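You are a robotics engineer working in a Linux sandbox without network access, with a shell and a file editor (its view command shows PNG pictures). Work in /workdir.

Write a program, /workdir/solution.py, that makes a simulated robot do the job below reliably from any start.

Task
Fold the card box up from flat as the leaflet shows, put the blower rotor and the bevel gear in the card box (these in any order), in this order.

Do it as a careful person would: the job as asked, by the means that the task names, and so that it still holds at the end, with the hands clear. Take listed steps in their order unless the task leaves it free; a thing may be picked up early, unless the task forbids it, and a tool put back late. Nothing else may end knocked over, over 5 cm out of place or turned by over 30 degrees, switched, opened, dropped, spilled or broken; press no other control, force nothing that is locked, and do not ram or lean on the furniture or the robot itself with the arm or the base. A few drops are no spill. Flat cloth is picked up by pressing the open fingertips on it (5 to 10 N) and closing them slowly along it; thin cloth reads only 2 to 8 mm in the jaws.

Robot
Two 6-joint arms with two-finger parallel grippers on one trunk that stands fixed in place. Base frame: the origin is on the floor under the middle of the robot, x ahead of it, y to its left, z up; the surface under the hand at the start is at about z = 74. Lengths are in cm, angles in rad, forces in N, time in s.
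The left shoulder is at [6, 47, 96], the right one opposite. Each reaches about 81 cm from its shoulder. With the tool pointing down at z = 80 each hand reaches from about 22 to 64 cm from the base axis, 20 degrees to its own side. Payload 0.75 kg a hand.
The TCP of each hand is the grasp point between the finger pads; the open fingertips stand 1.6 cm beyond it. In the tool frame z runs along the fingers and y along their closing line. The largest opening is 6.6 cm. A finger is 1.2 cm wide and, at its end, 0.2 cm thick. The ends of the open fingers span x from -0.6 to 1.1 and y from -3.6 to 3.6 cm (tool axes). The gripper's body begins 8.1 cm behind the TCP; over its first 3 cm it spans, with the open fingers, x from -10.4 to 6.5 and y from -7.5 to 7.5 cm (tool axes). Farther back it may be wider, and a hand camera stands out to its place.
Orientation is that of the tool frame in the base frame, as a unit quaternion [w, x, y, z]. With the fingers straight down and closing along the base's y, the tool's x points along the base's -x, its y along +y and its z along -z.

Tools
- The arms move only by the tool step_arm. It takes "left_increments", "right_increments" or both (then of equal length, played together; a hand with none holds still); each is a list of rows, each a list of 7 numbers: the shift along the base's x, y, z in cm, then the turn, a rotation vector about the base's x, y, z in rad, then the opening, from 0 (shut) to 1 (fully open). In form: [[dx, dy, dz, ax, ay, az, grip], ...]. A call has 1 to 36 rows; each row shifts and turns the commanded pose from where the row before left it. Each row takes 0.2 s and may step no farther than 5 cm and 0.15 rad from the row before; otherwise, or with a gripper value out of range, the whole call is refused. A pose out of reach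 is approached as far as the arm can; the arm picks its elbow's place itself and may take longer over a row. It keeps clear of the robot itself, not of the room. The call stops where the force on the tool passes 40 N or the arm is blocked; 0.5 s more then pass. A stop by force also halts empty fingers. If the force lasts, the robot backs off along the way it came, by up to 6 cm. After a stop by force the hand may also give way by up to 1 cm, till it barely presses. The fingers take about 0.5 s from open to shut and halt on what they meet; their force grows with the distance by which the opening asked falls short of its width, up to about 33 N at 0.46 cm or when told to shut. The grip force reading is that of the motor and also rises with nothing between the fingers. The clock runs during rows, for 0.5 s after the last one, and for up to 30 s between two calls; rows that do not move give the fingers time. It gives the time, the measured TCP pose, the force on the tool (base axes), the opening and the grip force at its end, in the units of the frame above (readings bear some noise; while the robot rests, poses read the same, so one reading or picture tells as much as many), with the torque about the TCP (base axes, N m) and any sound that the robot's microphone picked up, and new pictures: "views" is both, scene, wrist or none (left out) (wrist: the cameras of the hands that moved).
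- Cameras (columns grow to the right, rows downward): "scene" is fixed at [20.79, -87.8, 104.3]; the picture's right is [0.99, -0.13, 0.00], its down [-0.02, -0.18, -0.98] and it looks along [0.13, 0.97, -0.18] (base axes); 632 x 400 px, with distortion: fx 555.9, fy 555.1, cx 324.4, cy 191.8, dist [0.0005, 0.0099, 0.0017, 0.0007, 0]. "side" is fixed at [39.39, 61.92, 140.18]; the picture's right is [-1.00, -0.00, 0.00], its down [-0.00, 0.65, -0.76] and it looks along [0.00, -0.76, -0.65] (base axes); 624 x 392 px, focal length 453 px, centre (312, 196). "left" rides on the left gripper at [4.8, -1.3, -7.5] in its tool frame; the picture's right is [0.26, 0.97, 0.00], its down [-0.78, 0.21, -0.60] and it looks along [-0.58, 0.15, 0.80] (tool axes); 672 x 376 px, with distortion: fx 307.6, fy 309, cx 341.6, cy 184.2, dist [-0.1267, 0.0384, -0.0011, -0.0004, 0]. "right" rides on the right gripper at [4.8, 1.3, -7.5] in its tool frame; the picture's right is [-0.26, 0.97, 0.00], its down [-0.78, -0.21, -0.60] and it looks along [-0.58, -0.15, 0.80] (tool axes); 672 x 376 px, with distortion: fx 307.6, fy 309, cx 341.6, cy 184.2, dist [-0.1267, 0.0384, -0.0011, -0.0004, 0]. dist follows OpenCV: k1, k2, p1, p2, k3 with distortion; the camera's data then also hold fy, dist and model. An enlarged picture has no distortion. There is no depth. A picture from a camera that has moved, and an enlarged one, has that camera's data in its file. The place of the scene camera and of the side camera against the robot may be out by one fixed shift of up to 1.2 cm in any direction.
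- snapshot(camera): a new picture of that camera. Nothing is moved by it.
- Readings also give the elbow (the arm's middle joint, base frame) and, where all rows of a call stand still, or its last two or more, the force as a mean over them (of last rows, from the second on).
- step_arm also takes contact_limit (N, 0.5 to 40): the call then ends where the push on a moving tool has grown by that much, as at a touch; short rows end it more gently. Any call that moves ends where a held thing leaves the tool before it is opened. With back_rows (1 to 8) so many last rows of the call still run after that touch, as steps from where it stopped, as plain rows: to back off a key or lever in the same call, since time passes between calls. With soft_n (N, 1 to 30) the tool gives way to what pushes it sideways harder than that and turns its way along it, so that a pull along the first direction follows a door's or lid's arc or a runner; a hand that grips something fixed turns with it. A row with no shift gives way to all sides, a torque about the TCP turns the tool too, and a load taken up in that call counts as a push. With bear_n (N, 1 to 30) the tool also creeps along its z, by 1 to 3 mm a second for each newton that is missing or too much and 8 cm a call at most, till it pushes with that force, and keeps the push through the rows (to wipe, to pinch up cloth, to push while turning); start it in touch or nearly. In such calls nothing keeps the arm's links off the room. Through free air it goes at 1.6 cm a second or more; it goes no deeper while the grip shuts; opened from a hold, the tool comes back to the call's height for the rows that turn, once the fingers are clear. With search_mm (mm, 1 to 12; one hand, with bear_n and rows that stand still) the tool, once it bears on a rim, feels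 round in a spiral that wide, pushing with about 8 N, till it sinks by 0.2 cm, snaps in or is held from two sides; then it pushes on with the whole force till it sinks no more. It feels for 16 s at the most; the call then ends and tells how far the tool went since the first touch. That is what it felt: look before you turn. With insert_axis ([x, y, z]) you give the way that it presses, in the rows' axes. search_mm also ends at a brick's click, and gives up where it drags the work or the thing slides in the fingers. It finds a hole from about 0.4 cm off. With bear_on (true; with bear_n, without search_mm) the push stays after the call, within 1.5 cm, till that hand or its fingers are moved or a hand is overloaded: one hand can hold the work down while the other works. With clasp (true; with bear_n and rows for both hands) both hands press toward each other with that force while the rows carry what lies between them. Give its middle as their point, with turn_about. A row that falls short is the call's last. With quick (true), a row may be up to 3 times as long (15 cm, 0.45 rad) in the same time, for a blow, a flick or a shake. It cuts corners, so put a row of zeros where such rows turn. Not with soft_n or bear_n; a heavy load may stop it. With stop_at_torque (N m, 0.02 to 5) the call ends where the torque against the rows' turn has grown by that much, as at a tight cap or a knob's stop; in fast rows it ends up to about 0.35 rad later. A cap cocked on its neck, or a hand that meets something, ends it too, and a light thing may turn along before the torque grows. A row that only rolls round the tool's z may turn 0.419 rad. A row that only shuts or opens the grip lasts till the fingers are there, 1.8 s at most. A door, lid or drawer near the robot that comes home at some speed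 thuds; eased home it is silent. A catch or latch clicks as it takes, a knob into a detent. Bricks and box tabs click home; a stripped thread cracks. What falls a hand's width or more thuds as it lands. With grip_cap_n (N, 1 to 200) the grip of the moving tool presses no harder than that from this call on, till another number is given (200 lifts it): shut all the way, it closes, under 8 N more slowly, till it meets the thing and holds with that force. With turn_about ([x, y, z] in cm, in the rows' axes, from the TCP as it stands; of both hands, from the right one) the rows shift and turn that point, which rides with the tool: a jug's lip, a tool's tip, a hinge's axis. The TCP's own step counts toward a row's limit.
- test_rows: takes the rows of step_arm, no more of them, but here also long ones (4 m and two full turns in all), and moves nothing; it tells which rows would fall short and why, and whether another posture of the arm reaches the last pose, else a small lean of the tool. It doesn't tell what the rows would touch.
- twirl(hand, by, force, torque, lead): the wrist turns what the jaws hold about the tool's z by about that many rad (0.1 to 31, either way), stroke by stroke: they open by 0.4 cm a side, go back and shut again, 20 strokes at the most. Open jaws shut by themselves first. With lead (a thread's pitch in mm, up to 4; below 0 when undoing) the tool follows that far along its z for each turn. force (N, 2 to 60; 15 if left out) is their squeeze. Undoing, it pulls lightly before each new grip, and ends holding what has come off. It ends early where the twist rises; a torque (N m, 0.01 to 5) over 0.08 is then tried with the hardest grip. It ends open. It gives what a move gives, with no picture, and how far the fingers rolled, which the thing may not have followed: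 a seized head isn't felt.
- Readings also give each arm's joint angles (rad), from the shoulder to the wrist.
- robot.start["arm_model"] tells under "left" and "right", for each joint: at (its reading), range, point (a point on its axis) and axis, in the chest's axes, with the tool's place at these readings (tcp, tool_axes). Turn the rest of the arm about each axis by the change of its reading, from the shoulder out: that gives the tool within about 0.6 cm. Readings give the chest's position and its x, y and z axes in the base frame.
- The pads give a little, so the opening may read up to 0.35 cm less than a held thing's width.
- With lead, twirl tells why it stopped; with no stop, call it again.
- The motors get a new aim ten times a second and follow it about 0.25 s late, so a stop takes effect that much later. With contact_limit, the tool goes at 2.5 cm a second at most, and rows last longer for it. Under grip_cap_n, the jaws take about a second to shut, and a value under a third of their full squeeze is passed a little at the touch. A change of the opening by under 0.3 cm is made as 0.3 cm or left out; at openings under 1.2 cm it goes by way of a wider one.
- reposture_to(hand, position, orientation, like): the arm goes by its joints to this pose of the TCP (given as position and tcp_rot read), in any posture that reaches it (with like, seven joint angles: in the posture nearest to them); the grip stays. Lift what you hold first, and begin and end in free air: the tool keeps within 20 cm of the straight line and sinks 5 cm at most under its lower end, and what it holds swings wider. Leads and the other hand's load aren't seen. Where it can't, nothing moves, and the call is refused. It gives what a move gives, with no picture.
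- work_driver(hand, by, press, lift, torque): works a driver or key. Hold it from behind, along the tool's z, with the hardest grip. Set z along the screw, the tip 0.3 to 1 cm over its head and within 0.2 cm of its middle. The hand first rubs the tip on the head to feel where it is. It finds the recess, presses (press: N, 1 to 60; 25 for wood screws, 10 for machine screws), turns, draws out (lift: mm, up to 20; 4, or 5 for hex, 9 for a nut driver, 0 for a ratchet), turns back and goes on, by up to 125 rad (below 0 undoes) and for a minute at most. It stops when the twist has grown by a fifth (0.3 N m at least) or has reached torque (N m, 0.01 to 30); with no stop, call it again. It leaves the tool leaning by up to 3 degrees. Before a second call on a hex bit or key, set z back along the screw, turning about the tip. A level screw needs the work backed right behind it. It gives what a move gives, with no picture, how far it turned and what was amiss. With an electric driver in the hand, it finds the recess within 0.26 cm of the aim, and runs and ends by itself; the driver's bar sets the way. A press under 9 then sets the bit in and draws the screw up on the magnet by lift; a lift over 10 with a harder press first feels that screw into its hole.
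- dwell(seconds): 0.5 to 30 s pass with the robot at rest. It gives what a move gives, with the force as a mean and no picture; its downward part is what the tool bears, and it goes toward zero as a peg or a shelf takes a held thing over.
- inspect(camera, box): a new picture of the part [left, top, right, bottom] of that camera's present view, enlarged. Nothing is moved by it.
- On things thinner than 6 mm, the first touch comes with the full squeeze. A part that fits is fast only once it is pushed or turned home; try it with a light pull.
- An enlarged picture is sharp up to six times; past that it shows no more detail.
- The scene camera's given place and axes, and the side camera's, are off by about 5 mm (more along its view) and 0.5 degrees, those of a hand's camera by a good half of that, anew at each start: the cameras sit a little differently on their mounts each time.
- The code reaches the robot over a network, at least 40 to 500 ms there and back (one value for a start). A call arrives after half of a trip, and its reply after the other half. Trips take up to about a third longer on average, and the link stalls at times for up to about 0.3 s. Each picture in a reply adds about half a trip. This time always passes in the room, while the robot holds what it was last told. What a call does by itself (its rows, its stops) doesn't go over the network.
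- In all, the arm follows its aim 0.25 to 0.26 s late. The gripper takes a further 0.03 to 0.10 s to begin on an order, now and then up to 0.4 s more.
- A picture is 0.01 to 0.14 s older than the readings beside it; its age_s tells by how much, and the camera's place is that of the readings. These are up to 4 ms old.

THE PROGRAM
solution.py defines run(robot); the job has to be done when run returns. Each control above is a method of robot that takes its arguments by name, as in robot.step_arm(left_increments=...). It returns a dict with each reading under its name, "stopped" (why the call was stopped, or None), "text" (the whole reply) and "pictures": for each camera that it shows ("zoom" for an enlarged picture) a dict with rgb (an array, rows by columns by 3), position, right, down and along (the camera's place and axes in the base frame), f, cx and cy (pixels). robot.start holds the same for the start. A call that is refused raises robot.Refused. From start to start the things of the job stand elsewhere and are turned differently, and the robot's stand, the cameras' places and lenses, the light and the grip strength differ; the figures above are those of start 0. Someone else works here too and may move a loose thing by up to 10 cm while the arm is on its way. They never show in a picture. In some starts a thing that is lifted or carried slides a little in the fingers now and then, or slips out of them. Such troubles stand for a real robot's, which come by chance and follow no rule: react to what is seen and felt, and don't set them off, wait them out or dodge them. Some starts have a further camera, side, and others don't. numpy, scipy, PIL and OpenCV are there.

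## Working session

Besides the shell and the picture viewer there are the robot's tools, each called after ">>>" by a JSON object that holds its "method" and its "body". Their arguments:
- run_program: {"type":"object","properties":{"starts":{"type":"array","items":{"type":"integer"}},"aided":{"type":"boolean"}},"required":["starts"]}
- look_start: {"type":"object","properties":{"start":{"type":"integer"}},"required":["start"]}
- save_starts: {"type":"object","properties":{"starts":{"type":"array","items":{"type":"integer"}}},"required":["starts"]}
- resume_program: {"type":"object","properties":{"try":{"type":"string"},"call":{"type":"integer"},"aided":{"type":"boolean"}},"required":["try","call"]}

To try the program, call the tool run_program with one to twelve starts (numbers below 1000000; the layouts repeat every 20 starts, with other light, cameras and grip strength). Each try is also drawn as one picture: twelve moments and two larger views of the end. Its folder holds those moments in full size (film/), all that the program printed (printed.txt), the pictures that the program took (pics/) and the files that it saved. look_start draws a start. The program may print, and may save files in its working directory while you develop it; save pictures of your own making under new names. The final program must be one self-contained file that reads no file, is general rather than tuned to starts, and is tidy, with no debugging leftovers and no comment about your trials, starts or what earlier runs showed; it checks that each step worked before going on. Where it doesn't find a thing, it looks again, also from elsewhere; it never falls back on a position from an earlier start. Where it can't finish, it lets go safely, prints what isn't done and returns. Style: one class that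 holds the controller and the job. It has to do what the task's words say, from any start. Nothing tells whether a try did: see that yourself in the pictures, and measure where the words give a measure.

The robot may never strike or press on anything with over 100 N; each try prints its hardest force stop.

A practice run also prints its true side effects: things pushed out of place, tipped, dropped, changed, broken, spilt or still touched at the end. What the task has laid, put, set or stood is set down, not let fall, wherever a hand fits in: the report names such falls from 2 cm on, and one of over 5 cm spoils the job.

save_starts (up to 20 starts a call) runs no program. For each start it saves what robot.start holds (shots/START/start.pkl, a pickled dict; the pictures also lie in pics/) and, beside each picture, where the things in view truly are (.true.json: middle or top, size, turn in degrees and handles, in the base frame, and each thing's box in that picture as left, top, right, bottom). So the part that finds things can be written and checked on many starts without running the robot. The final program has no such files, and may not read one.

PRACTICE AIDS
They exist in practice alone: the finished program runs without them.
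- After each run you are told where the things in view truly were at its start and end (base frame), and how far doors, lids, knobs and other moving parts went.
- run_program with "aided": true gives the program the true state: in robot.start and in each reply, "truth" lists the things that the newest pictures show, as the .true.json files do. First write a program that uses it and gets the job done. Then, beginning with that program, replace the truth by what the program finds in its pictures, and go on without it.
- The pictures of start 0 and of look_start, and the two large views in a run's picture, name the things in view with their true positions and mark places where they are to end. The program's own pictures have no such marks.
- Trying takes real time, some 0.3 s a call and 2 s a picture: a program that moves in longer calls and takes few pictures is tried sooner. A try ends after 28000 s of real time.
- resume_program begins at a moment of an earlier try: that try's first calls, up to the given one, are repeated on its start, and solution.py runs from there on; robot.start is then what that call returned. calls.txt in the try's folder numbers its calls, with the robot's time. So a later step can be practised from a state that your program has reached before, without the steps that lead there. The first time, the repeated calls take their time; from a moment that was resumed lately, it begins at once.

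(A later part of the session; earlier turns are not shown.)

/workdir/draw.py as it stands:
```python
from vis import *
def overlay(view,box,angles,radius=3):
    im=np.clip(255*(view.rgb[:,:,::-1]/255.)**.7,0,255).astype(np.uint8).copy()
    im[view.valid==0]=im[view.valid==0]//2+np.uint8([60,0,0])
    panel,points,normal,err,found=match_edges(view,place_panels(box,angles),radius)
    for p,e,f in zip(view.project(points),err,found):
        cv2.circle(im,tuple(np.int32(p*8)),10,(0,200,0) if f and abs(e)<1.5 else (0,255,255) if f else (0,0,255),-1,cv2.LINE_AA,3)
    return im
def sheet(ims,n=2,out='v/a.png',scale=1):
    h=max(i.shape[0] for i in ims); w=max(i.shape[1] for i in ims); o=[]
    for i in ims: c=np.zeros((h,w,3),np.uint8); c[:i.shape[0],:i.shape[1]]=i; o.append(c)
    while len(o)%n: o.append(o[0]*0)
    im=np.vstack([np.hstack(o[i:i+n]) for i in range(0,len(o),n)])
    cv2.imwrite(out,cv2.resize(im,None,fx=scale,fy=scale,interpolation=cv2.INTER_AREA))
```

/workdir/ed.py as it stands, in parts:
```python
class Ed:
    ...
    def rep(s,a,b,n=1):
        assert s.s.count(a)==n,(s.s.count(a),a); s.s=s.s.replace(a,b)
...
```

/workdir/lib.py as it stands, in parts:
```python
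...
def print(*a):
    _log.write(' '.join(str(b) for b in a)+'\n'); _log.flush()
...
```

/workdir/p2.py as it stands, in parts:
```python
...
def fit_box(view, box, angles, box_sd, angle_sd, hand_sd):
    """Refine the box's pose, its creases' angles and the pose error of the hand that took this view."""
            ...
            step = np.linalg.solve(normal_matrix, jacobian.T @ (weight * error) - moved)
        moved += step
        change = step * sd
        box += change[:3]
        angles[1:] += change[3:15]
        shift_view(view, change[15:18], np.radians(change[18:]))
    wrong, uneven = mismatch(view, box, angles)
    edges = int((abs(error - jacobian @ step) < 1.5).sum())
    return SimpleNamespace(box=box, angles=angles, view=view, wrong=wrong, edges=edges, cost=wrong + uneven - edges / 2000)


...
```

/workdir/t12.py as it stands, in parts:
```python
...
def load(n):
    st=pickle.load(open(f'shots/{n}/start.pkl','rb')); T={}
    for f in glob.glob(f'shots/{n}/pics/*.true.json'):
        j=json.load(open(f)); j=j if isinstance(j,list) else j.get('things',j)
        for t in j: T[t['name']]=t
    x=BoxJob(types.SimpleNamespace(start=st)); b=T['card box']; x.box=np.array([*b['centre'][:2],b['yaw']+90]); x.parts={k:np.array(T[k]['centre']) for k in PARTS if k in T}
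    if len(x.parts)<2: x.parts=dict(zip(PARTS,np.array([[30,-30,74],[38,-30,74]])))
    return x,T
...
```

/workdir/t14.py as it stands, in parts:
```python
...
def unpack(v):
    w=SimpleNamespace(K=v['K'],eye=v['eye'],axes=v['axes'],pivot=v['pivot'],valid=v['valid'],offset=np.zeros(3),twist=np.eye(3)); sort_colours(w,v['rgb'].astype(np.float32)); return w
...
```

```bash
cd /workdir; cat dbg.py; cat sum.sh; cat last.sh; cat t12.py; cat t16.py; cat t20.py; cat ed.py
```

```text
import pickle, traceback
np.set_printoptions(precision=2,suppress=True,linewidth=200,legacy='1.25')
_log=open('log.txt','w')
def log(*a):
    _log.write(' '.join(('%.2f'%b if isinstance(b,float) else str(b)) for b in a)+'\n'); _log.flush()
NAMES=['card box','front wall','back wall','right front ear','left front ear','right back ear','left back ear','right outer wall','right wall top','right inner wall','left outer wall','left wall top','left inner wall']
SHORT='b F B rf lf rb lb Ro Rt Ri Lo Lt Li'.split()
def angs(a): return ' '.join(f'{n}{v:.0f}' for n,v in zip(SHORT,a) if abs(v)>=.5)
def overlay(view,box,angles):
    im=np.clip(255*(np.maximum(view.rgb[:,:,::-1],0)/255.)**.7,0,255).astype(np.uint8).copy()
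    pl=place_panels(box,angles); P=np.einsum("nij,nj->ni",pl[0][RIM_PANEL],RIM_POINT)+pl[1][RIM_PANEL]
    for p in project(view,P[::2]):
        if abs(p).max()<2000: cv2.circle(im,tuple(np.int32(p*8)),5,(0,0,255),-1,cv2.LINE_AA,3)
    panel,points,normal,err=match_edges(view,pl,3)
    for p,e in zip(project(view,points),err): cv2.circle(im,tuple(np.int32(p*8)),9,(0,200,0) if abs(e)<1.5 else (0,255,255),-1,cv2.LINE_AA,3)
    return im
def pack(v): return dict(K=v.K,eye=v.eye,axes=v.axes,pivot=v.pivot,rgb=np.clip(v.rgb,0,255).round().astype(np.uint8),valid=v.valid)
class Stop(Exception): pass
class Job(BoxJob):
    until=None; maxfail=4; maxrep=3; tmax=1100
    def __init__(s,robot):
        s.T={}; s.n=0; s.k=0; s.heard(robot.start); BoxJob.__init__(s,robot)
    def heard(s,r):
        for t in r.get('truth') or []: s.T[t['name'].replace('card box ','')]=t
        odd=[l for l in r['text'].split('\n') if l and not l.startswith(('taken','time_s','left_','right_','chest','left joints','right joints')) and 'it has an f' not in l and l!=getattr(s,'_st',0)]
        for l in odd:
            if l.startswith('stops so far'): s._st=l
        if odd and r is not getattr(getattr(s,'robot',None),'start',r): log('  #',odd)
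    def tbox(s): b=s.T['card box']; return np.array([*b['centre'][:2],b['yaw']+90])
    def tang(s): return np.array([0]+[s.T[n]['now'] if n in s.T else np.nan for n in NAMES[1:]])
    def ang(s): return angs(s.tang())+f" box{s.tbox()} t{s.T['card box']['tilt']}" if 'card box' in s.T else ''
    def show(s,h,tag=''):
        p,R=s.pose(h); z=s.frame().T@R[:,2]
        log('',tag,f"t{s.reading['time_s']:.0f}",h[0],s.local(p).round(1),'F',(s.frame().T@s.force(h)).round(),'op %.1f/%.0f'%(s.opening(h),s.reading[h+'_grasp_force']),'|',s.ang())
    def tl(s,h):
        b=s.tbox() if 'card box' in s.T else s.box
        return (turn(EZ,b[2]).T@(s.pose(h)[0]-[b[0],b[1],TABLE])).round(1)
    def miss(s,h):
        o=other(h); f=lambda v,n=1:'['+' '.join('%.*f'%(n,x) for x in v)+']'
        log('   m'+f(s.frame().T@(s.pose(h)[0]-s.target(h)[0])),f(s.frame().T@s.force(h),0),f(s.tl(h)),'H'+f(s.frame().T@(s.pose(o)[0]-s.target(o)[0])),f(s.frame().T@s.force(o),0),f(s.tl(o)),s.ang())
    def hand_view(s,h):
        s._v=BoxJob.hand_view(s,h); return s._v
    def save_view(s):
        s.n+=1; pickle.dump(dict(views=[pack(s._v)],T=s.T),open(f'look{s.n:03d}.pkl','wb')); cv2.imwrite(f'fit{s.n:03d}.jpg',overlay(s._v,s.box,s.angles))
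    def matched(s,view,box_sd,angle_sd,guesses,fits):
        s.n+=1; T='card box' in s.T; h=view.hand; fit=min(fits,key=lambda f:f.cost)
        pickle.dump(dict(views=[pack(view)],hand=h,angles=s.angles,guesses=guesses,box_sd=box_sd,angle_sd=angle_sd,doubt=s.doubt[h],truth=(s.tbox(),s.tang()) if T else None),open(f'look{s.n:03d}.pkl','wb'))
        w=np.degrees(rotvec(fit.view.twist)).round(1)
        log(f' look{s.n}',h[0],' '.join('%.0f+%.0f/%d'%(1000*f.wrong,1000*(f.cost-f.wrong)+f.edges/2,f.edges) for f in sorted(fits,key=lambda f:f.cost)[:3]),'box',(fit.box-(s.tbox() if T else 0)).round(1),'dz %.2f'%fit.view.offset[2],'w',w,angs(fit.angles))
        cv2.imwrite(f'fit{s.n:03d}.jpg',overlay(fit.view,fit.box,fit.angles))
    def trail(s,rows):
        s._tr=(getattr(s,'_tr',[])+['    ~'+' '.join(f"{k[0]} n{len(v)} d{np.sum(v,0)[:3].round(1)} max{np.abs(np.array(v)[:,:3]).max():.1f} F{s.force(k[:-11]).round()} push{s.push[k[:-11]].round()} at{s.local(s.pose(k[:-11])[0]).round(1)}" for k,v in rows.items())])[-5:]
    def failed(s,e):
        if 'stopped' in str(e): log('\n'.join(s._tr))
        log('FAILED',repr(e),[f.name+':%d'%f.lineno for f in traceback.extract_tb(e.__traceback__)][1:],s.ang()); s.zoom('side',s.world([0,0,3]),28)
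        s.nf=getattr(s,'nf',0)+1
        if s.nf>=s.maxfail: raise Stop()
    def zoom(s,cam,p,r=12):
        if cam not in s.robot.start['pictures']: cam='scene'
        c=s.robot.start['pictures'][cam]
        d=np.array(p)-c['position']; z=d@c['along']; u=c['cx']+c['f']*(d@c['right'])/z; v=c['cy']+c['f']*(d@c['down'])/z
        H,W=c['rgb'].shape[:2]; h=min(c['f']*r/z,H/2-1); w=h*W/H; u=np.clip(u,w,W-w); v=np.clip(v,h,H-h)
        q=s.robot.inspect(camera=cam,box=[int(u-w),int(v-h),int(u+w),int(v+h)]); s.heard(q); s.n+=1
        cv2.imwrite(f'fit{s.n:03d}.jpg',np.clip(255*(q['pictures']['zoom']['rgb'][:,:,::-1]/255.)**.7,0,255).astype(np.uint8)); log(' pic',s.n)
    def mark(s,step):
        s.k+=1; name=step[0].__name__+' '+' '.join(map(str,step[1:]))
        d={k:v for k,v in s.__dict__.items() if k not in('robot','_v','until','maxfail','maxrep','tmax','nf','rep')}; d['reading']={k:v for k,v in s.reading.items() if k!='pictures'}; d['k']=s.k-1
        pickle.dump((d,s.robot.calls,{k:v for k,v in s.robot.start.items() if k!='pictures'},{c:{k:(v if k!='rgb' else np.zeros(v.shape[:2]+(0,))) for k,v in p.items()} for c,p in s.robot.start['pictures'].items()}),open(f'state_{s.k}.pkl','wb'))
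        log(f'STEP {s.k}',name,'call',s.robot.calls,'t%.0f'%s.reading['time_s'],'|',s.ang())
        s.rep=getattr(s,'rep',[])+[name]
        if s.until and name.startswith(s.until) or s.reading['time_s']>s.tmax or (s.rep.count(name)>s.maxrep and name!='survey '): raise Stop()
class Counted:
    def __init__(s,robot): s.r=robot; s.calls=0; s.start=robot.start; s.Refused=robot.Refused
    def __getattr__(s,n):
        def f(**k): s.calls+=1; return getattr(s.r,n)(**k)
        return f
def begin(robot):
    if 'STATE' not in globals(): return Job(robot)
    import base64,zlib
    d,robot.calls,start,pics=pickle.loads(zlib.decompress(base64.b64decode(STATE))); robot.start=dict(start,pictures=pics)
    x=Job.__new__(Job); x.__dict__.update(d); x.robot=robot; return x
def run_(x):
    t=x.work(); x.finish(t); log('END',t,x.ang(),[x.T.get(n,{}).get('centre') for n in PARTS])
def run(robot):
    try:
        x=begin(Counted(robot)); x.__dict__.update(globals().get('OPT',{})); run_(x)
    except Stop: log('stop')
    except Exception: log(traceback.format_exc()[-900:])
#!/bin/bash
# sum.sh run [pattern]: short account of each start of a run
cd /workdir; date
for d in runs/$(printf %03d $1)_start*; do echo "== $d"; grep -E "${2:-^STEP|FAILED|^END|Error|^stop|  #|Traceback}" $d/log.txt | cut -c1-${W:-170}; done
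#!/bin/bash
# last.sh [cols] [scale] [picture numbers...]
cd /workdir; date; d=${D:-$(ls -d runs/* | tail -1)}; echo $d; cat $d/log.txt | cut -c1-220 | tail -${N:-90}
python3 - $d $@ <<'P'
import sys,glob,cv2,numpy as np
from draw import sheet
d=sys.argv[1]; n=int(sys.argv[2]) if len(sys.argv)>2 else 2; sc=float(sys.argv[3]) if len(sys.argv)>3 else 1
fs=sorted(glob.glob(d+'/fit*.jpg'))
if len(sys.argv)>4: fs=[f for f in fs if int(f[-7:-4]) in map(int,sys.argv[4:])]
ims=[cv2.putText(cv2.imread(f),f[-7:-4],(3,20),0,.7,(255,255,0),2) for f in fs[-12:]]
sheet(ims or [np.zeros((9,9,3),np.uint8)],n,scale=sc)
P
import pickle,json,glob,numpy as np,types,sys
src=''.join(open(f).read() for f in('p1.py','p2.py','p3.py'))
G={'log':lambda *a:None}; exec(src,G); globals().update(G)
np.set_printoptions(precision=1,suppress=True,linewidth=200,legacy='1.25')
def load(n):
    st=pickle.load(open(f'shots/{n}/start.pkl','rb')); T={}
    for f in glob.glob(f'shots/{n}/pics/*.true.json'):
        j=json.load(open(f)); j=j if isinstance(j,list) else j.get('things',j)
        for t in j: T[t['name']]=t
    x=BoxJob(types.SimpleNamespace(start=st)); b=T['card box']; x.box=np.array([*b['centre'][:2],b['yaw']+90]); x.parts={k:np.array(T[k]['centre']) for k in PARTS if k in T}
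    if len(x.parts)<2: x.parts=dict(zip(PARTS,np.array([[30,-30,74],[38,-30,74]])))
    return x,T
if __name__=='__main__':
  for n in range(20):
    x,T=load(n); t=T.get('order tray',{})
    print(n,t.get('centre'),t.get('yaw'),[T.get(k,{}).get('centre') for k in PARTS],[round(x.station(a)[1],1) for a in (29,31,33,35,37,38.5,40)])
  x,T=load(1)
  for side in (1,-1):
    for bx in ((29,31,33,35) if side>0 else (36,37,38.5)):
      for hd in (-10,0,10):
        out=[]
        for lean in (20,28,36,40):
            best=0
            for cy in np.arange(10,30,.5):
                x.box=np.array([bx,cy,hd]); end=-1; index=ear(side,end)
                arc=lambda a:x.on_panel(index,[8.2*side,(10.5+4.6)*end,0],{index:a,wall(side):85})
                ax=x.tool((102-lean)*end,-12*side,lean*end,(lean-12)*end)
                if all(x.reaches('right',x.world(p),ax) for p in (arc(90),arc(136))): best=cy
                elif best: break
            out.append(best)
        print(side,bx,hd,out)
# refit stored looks with the present p1/p2; compare with a stored result
import pickle,sys,glob,re,numpy as np
from t14 import *
from multiprocessing import Pool
def one(f):
    d=pickle.load(open(f,'rb'))
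    if 'guesses' not in d or d['truth'] is None or not np.any(d['box_sd']) or d['box_sd'][0]>3: return None
    v=unpack(d['views'][0]); fits=[]
    for p,g in d['guesses']:
        an=d['angles'].copy(); an[list(g)]=list(g.values()); fits.append(fit_box(v,p,an,d['box_sd'],d['angle_sd'],d['doubt']))
    q=min(fits,key=lambda f:f.cost); lo=d['angle_sd']>0
    return f,q.wrong,q.edges,q.box-d['truth'][0],(q.angles-d['truth'][1])*lo,lo,d['truth'][1]
if __name__=='__main__':
    fs=sorted(glob.glob('runs/07[689]*/look*.pkl'))
    with Pool(2) as P: R=[r for r in P.map(one,fs) if r]
    pickle.dump(R,open(f'v/refit_{sys.argv[1]}.pkl','wb'))
    for name in sys.argv[1:]:
        R=pickle.load(open(f'v/refit_{name}.pkl','rb'))
        for tag,sel in (('flat',lambda a:a[2]<60),('walls',lambda a:a[2]>=60 and a[7]<35),('flaps',lambda a:a[7]>=35 and a[9]<60),('locked',lambda a:a[9]>=60)):
            S=[r for r in R if sel(np.nan_to_num(r[6]))]; w=np.array([r[1] for r in S]); b=np.array([r[3] for r in S]); an=np.concatenate([r[4][r[5]] for r in S])
            print(name,tag,len(S),'wrong %.3f >.06:%d >.1:%d'%(w.mean(),(w>.06).sum(),(w>.1).sum()),'edges %.0f'%np.mean([r[2] for r in S]),'box',np.sqrt((b**2).mean(0)).round(2),'ang %.1f'%np.sqrt(np.nanmean(an**2)))
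from t14 import *
ims=[]
for a in sys.argv[1:]:
    r,s,n=map(int,a.split(':')); d=pickle.load(open(f'runs/{r:03d}_start{s}/look{n:03d}.pkl','rb')); view=unpack(d['views'][0])
    for p,g in d['guesses'][-2:]:
        an=d['angles'].copy(); an[list(g)]=list(g.values()); f=fit_box(view,p,an,d['box_sd'],d['angle_sd'],d['doubt'])
        h,w=view.valid.shape; v,u=np.mgrid[0:h,0:w].reshape(2,-1); label,_,panel=[q.reshape(h,w) for q in cast(place_panels(f.box,f.angles),f.view.eye,rays(f.view,np.c_[u,v]))]
        im=np.clip(255*(view.rgb[:,:,::-1]/255.)**.7,0,255).astype(np.uint8); k=(panel*3+label).astype(np.float32)
        im[(k!=np.roll(k,1,0))|(k!=np.roll(k,1,1))]=(0,0,255); ims.append(im); print(round(f.wrong,3),round(f.cost,3),f.box.round(1))
sheet(ims,2,scale=1)
class Ed:
    def __init__(s,f): s.f=f; s.s=open(f).read()
    def __enter__(s): return s
    def __exit__(s,e,*a):
        if not e: open(s.f,'w').write(s.s)
    def rep(s,a,b,n=1):
        assert s.s.count(a)==n,(s.s.count(a),a); s.s=s.s.replace(a,b)
    def span(s,a,b,new):
        i=s.s.index(a); j=s.s.index(b,i); s.s=s.s[:i]+new+s.s[j:]
```

```bash
cd /workdir; awk '/^STEP 18 /,/^STEP 21 /' runs/079_start1/log.txt | cut -c1-200 | head -90; cat t14.py | head -20
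```

```text
STEP 18 roll_flap -1 call 261 t407 | F81 B88 rf89 lf82 rb86 lb82 Ro50 Rt28 Ri2 box[31.3 11.5  1. ] t0
 carried t410 l [6.6 3.3 3.4] F [-1. -0.  8.] op 0.2/33 | F81 B88 rf89 lf82 rb86 lb82 Ro50 Rt28 Ri2 box[32.8 12.2 -1. ] t0
 look44 r 18+324/77 box [-0.5 -0.1  0.4] dz -0.36 w [ 1.4  3.3 -2.8] F86 B86 rf86 lf80 rb90 lb86 Ro50 Rt25 Ri4
 axes right (0, 0, -3)
   m[-0.3 0.1 -0.2] [-5 -11 3] [-0.7 -11.0 7.7] H[-0.1 -0.0 -0.0] [-1 -0 8] [6.3 3.5 3.4] F81 B88 rf93 lf82 rb90 lb82 Ro90 Rt56 Ri9 box[32.8 12.2 -1. ] t0
   m[-0.2 -0.4 -0.1] [-2 -2 4] [-0.6 -10.0 4.5] H[-0.1 -0.0 -0.0] [0 -1 8] [6.3 3.5 3.4] F83 B88 rf94 lf82 rb90 lb82 Ro90 Rt76 Ri48 box[32.8 12.2 -1. ] t0
   m[0.1 -0.5 0.2] [3 10 3] [-0.5 -10.5 2.8] H[-0.1 -0.1 -0.0] [-0 -1 6] [6.3 3.5 3.4] F84 B88 rf90 lf82 rb90 lb82 Ro89 Rt86 Ri80 box[32.8 12.   0. ] t0
 shut t426 r [  0.3 -10.4   1.7] F [1. 4. 9.] op 0.8/33 | F84 B88 rf90 lf82 rb90 lb82 Ro90 Rt72 Ri108 box[32.9 12.2  0. ] t0
 down t427 r [  0.4 -10.4   1.6] F [-1. -0. 16.] op 0.9/12 | F84 B88 rf90 lf82 rb90 lb82 Ro90 Rt76 Ri104 box[32.9 12.2  0. ] t0
 shut t432 r [ -3.  -10.3   1.5] F [ 2.  4. -1.] op 0.8/33 | F84 B88 rf90 lf82 rb90 lb82 Ro90 Rt77 Ri104 box[33.  12.3 -1. ] t0
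 down t434 r [ -3.1 -10.3   1.5] F [ 2.  2. 14.] op 0.9/12 | F84 B88 rf90 lf82 rb90 lb82 Ro90 Rt77 Ri104 box[32.9 12.3 -1. ] t0
 shut t439 r [  3.3 -10.2   1.9] F [-2. -4.  3.] op 0.8/33 | F84 B88 rf90 lf82 rb90 lb81 Ro90 Rt77 Ri103 box[33.  12.4 -1. ] t0
 down t441 r [  3.3 -10.2   1.8] F [-3. -2. 15.] op 0.9/12 | F84 B88 rf90 lf82 rb90 lb81 Ro90 Rt78 Ri103 box[33.  12.4 -1. ] t0
 shut t446 r [ -0.3 -10.3   1.3] F [2. 6. 0.] op 0.8/32 | F84 B88 rf90 lf82 rb90 lb81 Ro90 Rt78 Ri102 box[33.  12.3  0. ] t0
 down t447 r [ -0.3 -10.3   1.3] F [ 1. -2. 14.] op 0.9/12 | F84 B88 rf90 lf82 rb90 lb81 Ro90 Rt78 Ri102 box[33.  12.3  0. ] t0
 shut t452 r [ -2.  -10.3   1.3] F [2. 6. 1.] op 0.8/33 | F84 B88 rf90 lf82 rb90 lb81 Ro90 Rt78 Ri102 box[33.  12.3 -1. ] t0
 down t453 r [ -2.  -10.3   1.3] F [-0. -3. 13.] op 0.9/11 | F84 B88 rf90 lf82 rb90 lb81 Ro90 Rt78 Ri102 box[33.  12.3 -1. ] t0
 look45 r 27+516/57 691+502/52 735+521/50 box [-0.3 -0.1 -0.5] dz -0.33 w [ 1.5  3.4 -2.8] F86 B86 rf86 lf80 rb90 lb86 Ro91 Rt85 Ri95
STEP 19 roll_flap -1 call 293 t462 | F84 B88 rf90 lf82 rb90 lb81 Ro90 Rt78 Ri101 box[33.  12.3 -1. ] t0
 carried t463 l [6.6 3.7 3.4] F [0. 0. 7.] op 0.2/34 | F84 B88 rf90 lf82 rb90 lb81 Ro90 Rt78 Ri101 box[33.  12.3 -1. ] t0
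 look46 r 26+507/49 box [-0.3 -0.2 -0.6] dz -0.34 w [ 1.5  3.2 -2.8] F86 B86 rf86 lf80 rb90 lb86 Ro92 Rt85 Ri95
 axes right (0, 0, -3)
 shut t472 r [  0.1 -10.4   1.2] F [-1. -2.  2.] op 0.8/34 | F84 B88 rf90 lf82 rb90 lb81 Ro90 Rt79 Ri102 box[33.  12.2 -1. ] t0
 down t474 r [  0.1 -10.4   1.1] F [-0.  0. 17.] op 0.9/12 | F84 B88 rf90 lf82 rb90 lb81 Ro90 Rt79 Ri101 box[33.  12.2 -1. ] t0
 shut t478 r [ -3.  -10.3   1.4] F [ 4.  9. -0.] op 0.8/33 | F84 B88 rf90 lf82 rb90 lb81 Ro90 Rt80 Ri101 box[33.  12.4 -1. ] t0
 down t480 r [ -3.  -10.3   1.4] F [ 1.  0. 13.] op 0.9/12 | F84 B88 rf90 lf82 rb90 lb81 Ro90 Rt79 Ri101 box[33.  12.3 -1. ] t0
 shut t485 r [  3.2 -10.2   1.9] F [-6. -9.  2.] op 0.8/32 | F84 B88 rf90 lf82 rb90 lb81 Ro90 Rt80 Ri101 box[33.  12.4 -1. ] t0
 down t487 r [  3.2 -10.2   1.9] F [-0. -0. 15.] op 0.9/12 | F84 B88 rf90 lf82 rb90 lb81 Ro90 Rt80 Ri101 box[33.  12.4 -1. ] t0
 shut t492 r [ -0.2 -10.2   1.3] F [ 5.  9. -1.] op 0.8/33 | F84 B88 rf90 lf82 rb90 lb81 Ro90 Rt80 Ri101 box[33.  12.4 -1. ] t0
 down t493 r [ -0.2 -10.2   1.3] F [ 2.  5. 14.] op 0.9/11 | F84 B88 rf90 lf82 rb90 lb81 Ro90 Rt80 Ri101 box[33.  12.4 -1. ] t0
 shut t498 r [ -1.9 -10.2   1.4] F [3. 8. 1.] op 0.8/33 | F84 B88 rf90 lf82 rb90 lb81 Ro90 Rt80 Ri101 box[33.  12.4 -1. ] t0
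 down t500 r [ -2.  -10.3   1.4] F [ 2.  4. 15.] op 0.9/12 | F84 B88 rf90 lf82 rb90 lb81 Ro90 Rt80 Ri101 box[33.  12.4 -1. ] t0
 look47 r 23+513/53 690+492/46 733+521/42 box [-0.3 -0.1 -1.1] dz -0.30 w [ 1.5  3.1 -2.8] F86 B86 rf86 lf80 rb90 lb86 Ro91 Rt85 Ri95
STEP 20 roll_flap -1 call 320 t508 | F84 B88 rf90 lf82 rb90 lb81 Ro90 Rt79 Ri100 box[33.  12.3 -1. ] t0
 carried t509 l [6.5 3.7 3.4] F [-0.  1.  7.] op 0.2/33 | F84 B88 rf90 lf82 rb90 lb81 Ro90 Rt79 Ri100 box[33.  12.3 -1. ] t0
 look48 r 27+513/54 box [-0.3 -0.1 -1. ] dz -0.30 w [ 1.5  3.  -2.8] F86 B86 rf86 lf80 rb90 lb86 Ro92 Rt85 Ri95
 axes right (0, 0, -3)
 shut t518 r [  0.  -10.3   1.3] F [-0. -3.  3.] op 0.8/34 | F84 B88 rf90 lf82 rb90 lb81 Ro90 Rt80 Ri100 box[33.  12.4 -1. ] t0
  # ['heard: click, click']
 down t520 r [  0.  -10.3   1.1] F [ 1.  4. 17.] op 0.9/12 | F84 B88 rf90 lf82 rb90 lb81 Ro90 Rt80 Ri100 box[33.  12.4 -1. ] t0
 axes right (-90, 0, -4)
 top t530 r [ 0.  -9.8  6.4] F [ 2.  6. 19.] op 0.0/24 | F84 B88 rf90 lf82 rb90 lb81 Ro90 Rt82 Ri97 box[33.  12.3 -1. ] t0
 look49 r 24+516/47 680+495/44 739+522/48 box [-0.2 -0.1 -1.1] dz -0.27 w [ 1.5  2.9 -2.8] F86 B86 rf86 lf80 rb90 lb86 Ro92 Rt85 Ri95
STEP 21 crease_flap 1 call 335 t532 | F84 B88 rf90 lf82 rb90 lb81 Ro90 Rt83 Ri96 box[33.  12.3 -1. ] t0
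import pickle,sys,numpy as np,cv2
src=''.join(open(f).read() for f in('p1.py','p2.py'))
exec(src)
from draw import sheet
def unpack(v):
    w=SimpleNamespace(K=v['K'],eye=v['eye'],axes=v['axes'],pivot=v['pivot'],valid=v['valid'],offset=np.zeros(3),twist=np.eye(3)); sort_colours(w,v['rgb'].astype(np.float32)); return w
def show(view,box,angles):
    h,w=view.valid.shape; v,u=np.mgrid[0:h,0:w].reshape(2,-1)
    label=cast(place_panels(box,angles),view.eye,rays(view,np.c_[u,v]))[0].reshape(h,w)
    im=np.clip(255*(view.rgb[:,:,::-1]/255.)**.7,0,255).astype(np.uint8); o=im.copy()
    ground=on_level(view,np.c_[u,v],0); near=(abs((ground[:,:2]-box[:2])@turn(EZ,box[2])[:2,:2])<[16,28]).all(1).reshape(h,w)
    o[view.card&near&(label==0)&(view.valid>0)]=(0,0,255); o[view.bare&(label==1)&(view.valid>0)]=(255,0,0)
    return [im,o]
if __name__=='__main__':
    ims=[]
    for a in sys.argv[1:]:
        r,s,n=map(int,a.split(':')); d=pickle.load(open(f'runs/{r:03d}_start{s}/look{n:03d}.pkl','rb')); views=[unpack(v) for v in d['views']]
        sd=d['angle_sd']; fits=[]
        for p,g in d['guesses']:
                an=d['angles'].copy(); an[list(g)]=list(g.values()); fits.append(fit_box(views[0],p,an,d['box_sd'],sd,d['doubt']))
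```

```bash
cd /workdir; for d in runs/079_start{6,7,13,14} runs/07[78]_*; do echo $d; grep -E "^STEP.*roll|^ shut|^ down|click|^ top" $d/log.txt | sed -E 's/F[0-9]+ B[0-9]+ rf[0-9]+ lf[0-9]+ rb[0-9]+ lb[0-9]+//; s/box\[.*//; s/F \[[^]]*\]//' | cut -c1-110; done | head -120
```

```text
runs/079_start6
 down 0.06 t68 l [ 10.3 -10.    0.6]  op 6.6/0 |  
 down 0.12 t162 l [-10.3 -10.    0.7]  op 6.6/0 | B86 rf1 rb-9 lb-9 
STEP 15 roll_flap -1 call 244 t403 |  Ro50 Rt24 Ri1 
 shut t421 r [  0.2 -10.2   1.8]  op 1.8/31 |  Ro89 Rt82 Ri85 
 shut t426 r [ -2.9 -10.3   1.6]  op 0.9/31 |  Ro90 Rt70 Ri110 
 down t427 r [ -3.  -10.4   1.5]  op 0.9/11 |  Ro90 Rt77 Ri103 
 shut t433 r [  3.3 -10.2   1.7]  op 0.9/31 |  Ro90 Rt79 Ri101 
  # ['heard: click, click']
 down t434 r [  3.3 -10.2   1.7]  op 0.9/11 |  Ro90 Rt80 Ri100 
 top t446 r [-0.1 -9.7  6.3]  op 0.0/16 |  Ro90 Rt88 Ri92 
STEP 17 roll_flap -1 call 279 t461 |  Ro90 Rt88 Ri91 Lo0 
 shut t478 r [  0.8 -11.8   1.1]  op 0.8/31 |  Ro90 Rt88 Ri92 
 down t480 r [  0.7 -11.8   0.6]  op 0.9/10 |  Ro90 Rt88 Ri92 
 shut t486 r [ -2.5 -11.3   1.6]  op 0.9/32 |  Ro90 Rt88 Ri92 
 down t487 r [ -2.5 -11.3   1.5]  op 0.9/11 |  Ro90 Rt88 Ri92 
 shut t493 r [  3.  -11.    1.3]  op 0.9/31 |  Ro90 Rt88 Ri93 
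 down t495 r [  3.  -11.    1.2]  op 0.9/11 |  Ro90 Rt87 Ri93 
 shut t500 r [  1.1 -11.5   1.4]  op 0.9/31 |  Ro90 Rt87 Ri93 
 down t501 r [  1.  -11.5   1.4]  op 0.9/11 |  Ro90 Rt87 Ri93 
 shut t506 r [ -1.2 -11.4   1.2]  op 0.9/31 |  Ro90 Rt87 Ri94 
 down t508 r [ -1.3 -11.4   1.2]  op 0.9/11 |  Ro90 Rt87 Ri94 
STEP 18 roll_flap -1 call 310 t516 |  Ro90 Rt86 Ri93 Lo1 
 shut t529 r [ -0.2 -10.2   1.5]  op 0.8/31 |  Ro90 Rt86 Ri94 Lo1 
 down t531 r [ -0.3 -10.2   1.1]  op 0.9/10 |  Ro90 Rt86 Ri94 Lo1 
 shut t536 r [ -3.3 -10.5   1.3]  op 0.9/31 |  Ro90 Rt86 Ri95 Lo1 
 down t538 r [ -3.5 -10.5   1.1]  op 0.9/11 |  Ro90 Rt86 Ri95 Lo1 
 shut t543 r [  3.3 -10.3   1.7]  op 0.9/31 |  Ro90 Rt85 Ri95 Lo1 
 down t545 r [  3.3 -10.2   1.6]  op 0.9/10 |  Ro90 Rt85 Ri95 Lo1 
 shut t550 r [ -0.1 -10.3   1.4]  op 0.9/32 |  Ro90 Rt85 Ri96 Lo1 
 down t552 r [ -0.2 -10.3   1.4]  op 0.9/11 |  Ro90 Rt85 Ri96 Lo1 
 shut t557 r [ -1.9 -10.2   1.4]  op 0.8/31 |  Ro90 Rt84 Ri96 Lo1 
 down t558 r [ -2.  -10.3   1.3]  op 0.9/11 |  Ro90 Rt84 Ri96 Lo1 
STEP 20 roll_flap 1 call 362 t612 |  Ro90 Rt84 Ri96 Lo50 Lt31 Li2 
 shut t630 l [ 0.2 10.8  1.5]  op 0.8/31 |  Ro90 Rt84 Ri96 Lo90 Lt70 Li110 
  # ['heard: click, click']
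 down t632 l [ 0.3 10.8  1. ]  op 0.9/8 |  Ro90 Rt84 Ri96 Lo90 Lt81 Li99 
 top t643 l [-0.1 10.4  6.4]  op 0.0/21 |  Ro90 Rt84 Ri96 Lo90 Lt87 Li92 
runs/079_start7
 down -0.10 t66 l [10.2 -9.9  0.4]  op 6.5/0 |  
 down -0.10 t156 l [-10.3  -9.9   0.5]  op 6.5/0 | B86 rb-9 lb-9 
STEP 18 roll_flap -1 call 269 t460 |  Ro50 Rt29 Ri2 
 shut t477 r [  0.5 -10.8   1.2]  op 0.8/30 |  Ro90 Rt71 Ri110 
  # ['heard: click, click']
 down t478 r [  0.5 -10.8   0.9]  op 0.9/11 |  Ro90 Rt81 Ri100 
 top t491 r [  0.1 -10.4   6.4]  op 0.0/19 |  Ro90 Rt87 Ri92 
STEP 20 roll_flap 1 call 314 t537 |  Ro90 Rt87 Ri92 Lo50 Lt24 Li1 
 shut t554 l [ 0.  10.2  1.6]  op 1.6/29 |  Ro90 Rt87 Ri92 Lo89 Lt75 Li97 
  # ['heard: click, click']
 shut t559 l [-2.8 10.   1.7]  op 0.9/31 |  Ro90 Rt87 Ri92 Lo90 Lt81 Li100 
 down t561 l [-3.  10.3  1.1]  op 0.9/8 |  Ro90 Rt87 Ri92 Lo90 Lt81 Li100 
 top t571 l [-0.   9.6  6.4]  op 0.0/15 |  Ro90 Rt87 Ri92 Lo90 Lt90 Li89 
runs/079_start13
 down -0.07 t67 l [ 10.5 -10.3   0.5]  op 6.6/0 |  
 down -0.51 t89 l [ 9.9 -9.8  0. ]  op 6.5/0 | B2 rf1 
 down -0.44 t182 l [-10.3  -9.8   0.1]  op 6.6/0 | B84 rf1 rb-1 lb-1 
STEP 16 roll_flap -1 call 259 t408 |  Ro50 Rt27 Ri2 
 shut t425 r [  0.3 -10.5   1.7]  op 2.0/20 |  Ro89 Rt89 Ri76 
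 shut t430 r [ -3.2 -10.2   1.4]  op 1.8/21 |  Ro89 Rt81 Ri87 
 shut t435 r [  3.1 -10.5   1.7]  op 1.0/21 |  Ro90 Rt69 Ri109 
  # ['heard: click, click']
 down t437 r [  3.2 -10.5   1.5]  op 0.9/10 |  Ro90 Rt80 Ri100 
 top t449 r [ -0.2 -10.    6.2]  op 0.0/16 |  Ro90 Rt86 Ri93 
STEP 18 roll_flap 1 call 309 t495 |  Ro90 Rt87 Ri92 Lo50 Lt26 Li2 
 shut t512 l [ 0.3 10.5  1.6]  op 1.6/21 |  Ro90 Rt87 Ri92 Lo89 Lt77 Li94 
 shut t517 l [-3.  10.3  1.7]  op 0.8/21 |  Ro90 Rt87 Ri92 Lo90 Lt71 Li109 
  # ['heard: click, click']
 down t519 l [-3.2 10.3  1.3]  op 0.9/10 |  Ro90 Rt87 Ri92 Lo90 Lt81 Li99 
 top t531 l [-0.4 10.   6.1]  op 0.0/16 |  Ro90 Rt87 Ri92 Lo90 Lt88 Li91 
runs/079_start14
 down 0.05 t65 l [ 10.1 -10.2   0.6]  op 6.6/0 |  
 down -0.11 t167 l [-10.3  -9.9   0.4]  op 6.5/0 | B86 rb-8 lb-8 
STEP 15 roll_flap -1 call 231 t407 |  Ro50 Rt25 Ri2 
 shut t425 r [  0.  -10.3   1.8]  op 1.9/31 |  Ro89 Rt86 Ri80 
 shut t430 r [ -2.9 -10.2   1.6]  op 0.9/30 |  Ro90 Rt71 Ri109 
  # ['heard: click, click']
 down t433 r [ -3.1 -10.3   0.9]  op 1.0/8 |  Ro90 Rt80 Ri100 
 top t446 r [-0.1 -9.7  6.4]  op 0.0/21 |  Ro90 Rt84 Ri95 
STEP 17 roll_flap -1 call 263 t461 |  Ro90 Rt85 Ri95 
 shut t479 r [  0.7 -11.9   0.9]  op 0.8/30 |  Ro90 Rt85 Ri96 
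 down t481 r [  0.7 -11.8   0.3]  op 0.9/8 |  Ro90 Rt85 Ri96 
 shut t486 r [ -2.4 -11.1   1.4]  op 0.9/30 |  Ro90 Rt85 Ri96 
 down t488 r [ -2.5 -11.1   1.4]  op 1.0/11 |  Ro90 Rt85 Ri96 
 shut t494 r [  3.2 -11.1   1.3]  op 0.9/30 |  Ro90 Rt84 Ri96 
 down t496 r [  3.3 -11.1   1.1]  op 0.9/11 |  Ro90 Rt84 Ri96 
 shut t501 r [  0.6 -11.4   1.5]  op 0.9/30 |  Ro90 Rt85 Ri96 
 down t503 r [  0.5 -11.4   1.4]  op 1.0/11 |  Ro90 Rt85 Ri96 
 shut t508 r [ -1.  -11.3   1.2]  op 0.9/30 |  Ro90 Rt85 Ri96 
 down t510 r [ -1.1 -11.4   1.1]  op 1.0/11 |  Ro90 Rt85 Ri96 
STEP 19 roll_flap -1 call 301 t529 |  Ro90 Rt84 Ri95 Lo1 
STEP 21 roll_flap -1 call 318 t556 |  Ro90 Rt84 Ri95 
 shut t592 r [ -0.2 -10.4   1.4]  op 0.8/30 |  Ro90 Rt85 Ri96 
 down t595 r [ -0.3 -10.4   0.5]  op 0.9/9 |  Ro90 Rt85 Ri96 
 shut t600 r [ -3.2 -10.5   1.6]  op 0.8/30 |  Ro90 Rt85 Ri96 
 down t602 r [ -3.2 -10.4   1.4]  op 0.9/11 |  Ro90 Rt84 Ri96 
 shut t608 r [  3.4 -10.3   2.2]  op 0.8/30 |  Ro90 Rt84 Ri96 
 down t609 r [  3.5 -10.3   1.9]  op 0.9/11 |  Ro90 Rt84 Ri96 
 shut t615 r [ -0.1 -10.2   1.6]  op 0.8/30 |  Ro90 Rt84 Ri96 
 down t616 r [ -0.2 -10.2   1.5]  op 0.9/10 |  Ro90 Rt84 Ri96 
 shut t622 r [ -1.9 -10.2   1.6]  op 0.8/30 |  Ro90 Rt84 Ri96 
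 down t624 r [ -2.  -10.3   1.5]  op 0.9/11 |  Ro90 Rt84 Ri96 
STEP 23 roll_flap 1 call 373 t680 |  Ro90 Rt83 Ri96 Lo50 Lt29 Li2 
 shut t698 l [ 0.2 10.9  1.4]  op 0.8/29 |  Ro90 Rt83 Ri96 Lo90 Lt74 Li106 
  # ['heard: click, click']
 down t700 l [ 0.2 10.9  0.8]  op 0.9/8 |  Ro90 Rt83 Ri96 Lo90 Lt81 Li100 
 top t712 l [ 0.1 10.6  6.6]  op 0.0/23 |  Ro90 Rt83 Ri96 Lo90 Lt87 Li92 
runs/077_start13
runs/078_start3
STEP 16 roll_flap -1 call 232 t469 |  Ro50 Rt32 Ri2 
 shut t490 r [  0.4 -10.6   1.7]  op 2.2/21 |  Ro89 Rt88 Ri76 
 shut t496 r [ -3.1 -10.4   1.3]  op 0.9/21 |  Ro90 Rt72 Ri108 
  # ['heard: click, click']
 down t498 r [ -3.1 -10.4   1.2]  op 0.9/10 |  Ro90 Rt80 Ri100 
 top t512 r [-0.  -9.8  6.8]  op 0.0/16 |  Ro90 Rt86 Ri93 
STEP 20 roll_flap 1 call 289 t603 |  Ro90 Rt87 Ri93 Lo50 Lt30 Li2 
 shut t627 l [ 0.1 10.7  1.3]  op 2.0/21 |  Ro90 Rt87 Ri93 Lo89 Lt84 Li82 
 shut t632 l [-3.1 10.4  1.6]  op 1.7/21 |  Ro90 Rt87 Ri93 Lo89 Lt78 Li93 
 shut t639 l [ 3.4 10.6  1.1]  op 0.9/21 |  Ro90 Rt87 Ri93 Lo90 Lt73 Li107 
  # ['heard: click, click']
 down t641 l [ 3.5 10.6  0.8]  op 0.9/10 |  Ro90 Rt87 Ri93 Lo90 Lt80 Li100 
```

```bash
cd /workdir; python3 - <<'P'
from ed import Ed
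with Ed('p2.py') as e:
    e.rep("""    return SimpleNamespace(box=box, angles=angles, view=view, wrong=wrong, edges=edges, cost=wrong + uneven - edges / 2000)""",
"""    cost = wrong + uneven - edges / 2000 + 0.01 * moved[:3] @ moved[:3]
    global MOVED; MOVED = moved, uneven  #D
    return SimpleNamespace(box=box, angles=angles, view=view, wrong=wrong, edges=edges, cost=cost)""")
P
cat > t21.py <<'P'
# all fits of looks with several guesses
import pickle,sys,glob,numpy as np
import t14
from t14 import *
from multiprocessing import Pool
def one(f):
    d=pickle.load(open(f,'rb'))
    if 'guesses' not in d or d['truth'] is None or len(d['guesses'])<2 or d['box_sd'][0]>3: return None
    v=unpack(d['views'][0]); out=[]
    for p,g in d['guesses']:
        an=d['angles'].copy(); an[list(g)]=list(g.values()); q=fit_box(v,p,an,d['box_sd'],d['angle_sd'],d['doubt'])
        out.append(dict(g=g,wrong=q.wrong,edges=q.edges,moved=t14.MOVED[0],uneven=t14.MOVED[1],box=q.box-d['truth'][0],angles=q.angles))
    return f,out,d['truth'][1],sorted({k for p,g in d['guesses'] for k in g})
if __name__=='__main__':
    fs=sorted(glob.glob(sys.argv[1]))
    with Pool(2) as P: R=[r for r in P.map(one,fs) if r]
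    pickle.dump(R,open('v/multi.pkl','wb')); print(len(R))
P
time python3 t21.py 'runs/07[689]*/look*.pkl'
cat > t22.py <<'P'
import pickle,numpy as np
np.set_printoptions(precision=1,suppress=True,linewidth=200,legacy='1.25')
R=pickle.load(open('v/multi.pkl','rb'))
for wb,wa,wu in ((0,0,1),(.005,0,1),(.01,0,1),(.02,0,1),(.01,.002,1),(.01,.005,1),(.01,0,.5),(.01,0,0)):
    bad=[]
    for f,out,T,ks in R:
        c=[o['wrong']+wu*o['uneven']-o['edges']/2000+wb*(o['moved'][:3]**2).sum()+wa*(o['moved'][3:15]**2).sum() for o in out]
        err=[np.nanmax(abs(o['angles'][ks]-T[ks])) for o in out]; k=np.argmin(c)
        if err[k]>min(err)+12: bad.append((f[5:].replace('_start',':').replace('/look',':')[:-4],round(c[np.argmin(err)]-c[k],3),out[k]['angles'][ks],T[ks]))
    print(wb,wa,wu,len(bad))
    if (wb,wa,wu) in((0,0,1),(.01,0,1)):
        for b in bad: print('   ',b)
P
python3 t22.py
```

```text
202
0 0 1 10
    ('076:13:013', 0.013, array([21.6]), array([0.]))
    ('079:1:021', 0.013, array([6.3]), array([21.1]))
    ('079:14:039', 0.081, array([56.1, 52.7, 32.5]), array([89.5, 84.7, 94.6]))
    ('079:14:042', 0.084, array([52.8, 54.3, 35.2]), array([89.6, 84.2, 95.1]))
    ('079:5:035', 0.001, array([45.]), array([91.]))
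    ('079:5:037', 0.0, array([44.7]), array([92.8]))
    ('079:6:040', 0.023, array([55.9, 51.3, 31.3]), array([89.5, 88.3, 91. ]))
    ('079:7:035', 0.004, array([45.2]), array([94.6]))
    ('079:7:037', 0.003, array([44.3]), array([94.6]))
    ('079:7:039', 0.002, array([44.1]), array([94.6]))
0.005 0 1 9
0.01 0 1 10
    ('076:13:013', 0.027, array([21.6]), array([0.]))
    ('079:1:021', 0.009, array([6.3]), array([21.1]))
    ('079:14:015', 0.006, array([2.1]), array([16.2]))
    ('079:14:039', 0.005, array([56.1, 52.7, 32.5]), array([89.5, 84.7, 94.6]))
    ('079:14:042', 0.114, array([52.8, 54.3, 35.2]), array([89.6, 84.2, 95.1]))
    ('079:5:035', 0.001, array([45.]), array([91.]))
    ('079:5:037', 0.001, array([44.7]), array([92.8]))
    ('079:7:035', 0.004, array([45.2]), array([94.6]))
    ('079:7:037', 0.003, array([44.3]), array([94.6]))
    ('079:7:039', 0.002, array([44.1]), array([94.6]))
0.02 0 1 13
0.01 0.002 1 10
0.01 0.005 1 13
0.01 0 0.5 8
0.01 0 0 7
real	0m53.708s
user	1m39.484s
sys	0m1.383s
```

```bash
cd /workdir; sed -i 's/if (wb,wa,wu) in((0,0,1),(.01,0,1)):/if (wb,wa,wu) in((.01,0,.5),(.01,0,0)):/' t22.py; python3 t22.py; python3 t20.py 79:14:39 79:7:35
```

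```text
0 0 1 10
0.005 0 1 9
0.01 0 1 10
0.02 0 1 13
0.01 0.002 1 10
0.01 0.005 1 13
0.01 0 0.5 8
    ('076:13:013', 0.031, array([21.6]), array([0.]))
    ('079:1:021', 0.007, array([6.3]), array([21.1]))
    ('079:14:015', 0.005, array([2.1]), array([16.2]))
    ('079:14:042', 0.066, array([52.8, 54.3, 35.2]), array([89.6, 84.2, 95.1]))
    ('079:5:035', 0.001, array([45.]), array([91.]))
    ('079:7:035', 0.002, array([45.2]), array([94.6]))
    ('079:7:037', 0.002, array([44.3]), array([94.6]))
    ('079:7:039', 0.001, array([44.1]), array([94.6]))
0.01 0 0 7
    ('076:13:013', 0.034, array([21.6]), array([0.]))
    ('079:1:021', 0.005, array([6.3]), array([21.1]))
    ('079:14:015', 0.004, array([2.1]), array([16.2]))
    ('079:14:042', 0.017, array([52.8, 54.3, 35.2]), array([89.6, 84.2, 95.1]))
    ('079:6:043', 0.007, array([53.4, 54.5, 35.3]), array([89.6, 85.9, 93.4]))
    ('079:7:035', 0.001, array([45.2]), array([94.6]))
    ('079:7:037', 0.002, array([44.3]), array([94.6]))
0.039 0.421 [32.1 12.5  1. ]
0.03 0.426 [32.   9.6  0.6]
0.012 0.175 [31.3 17.8  0.1]
0.014 0.178 [31.3 17.7  0.1]
```

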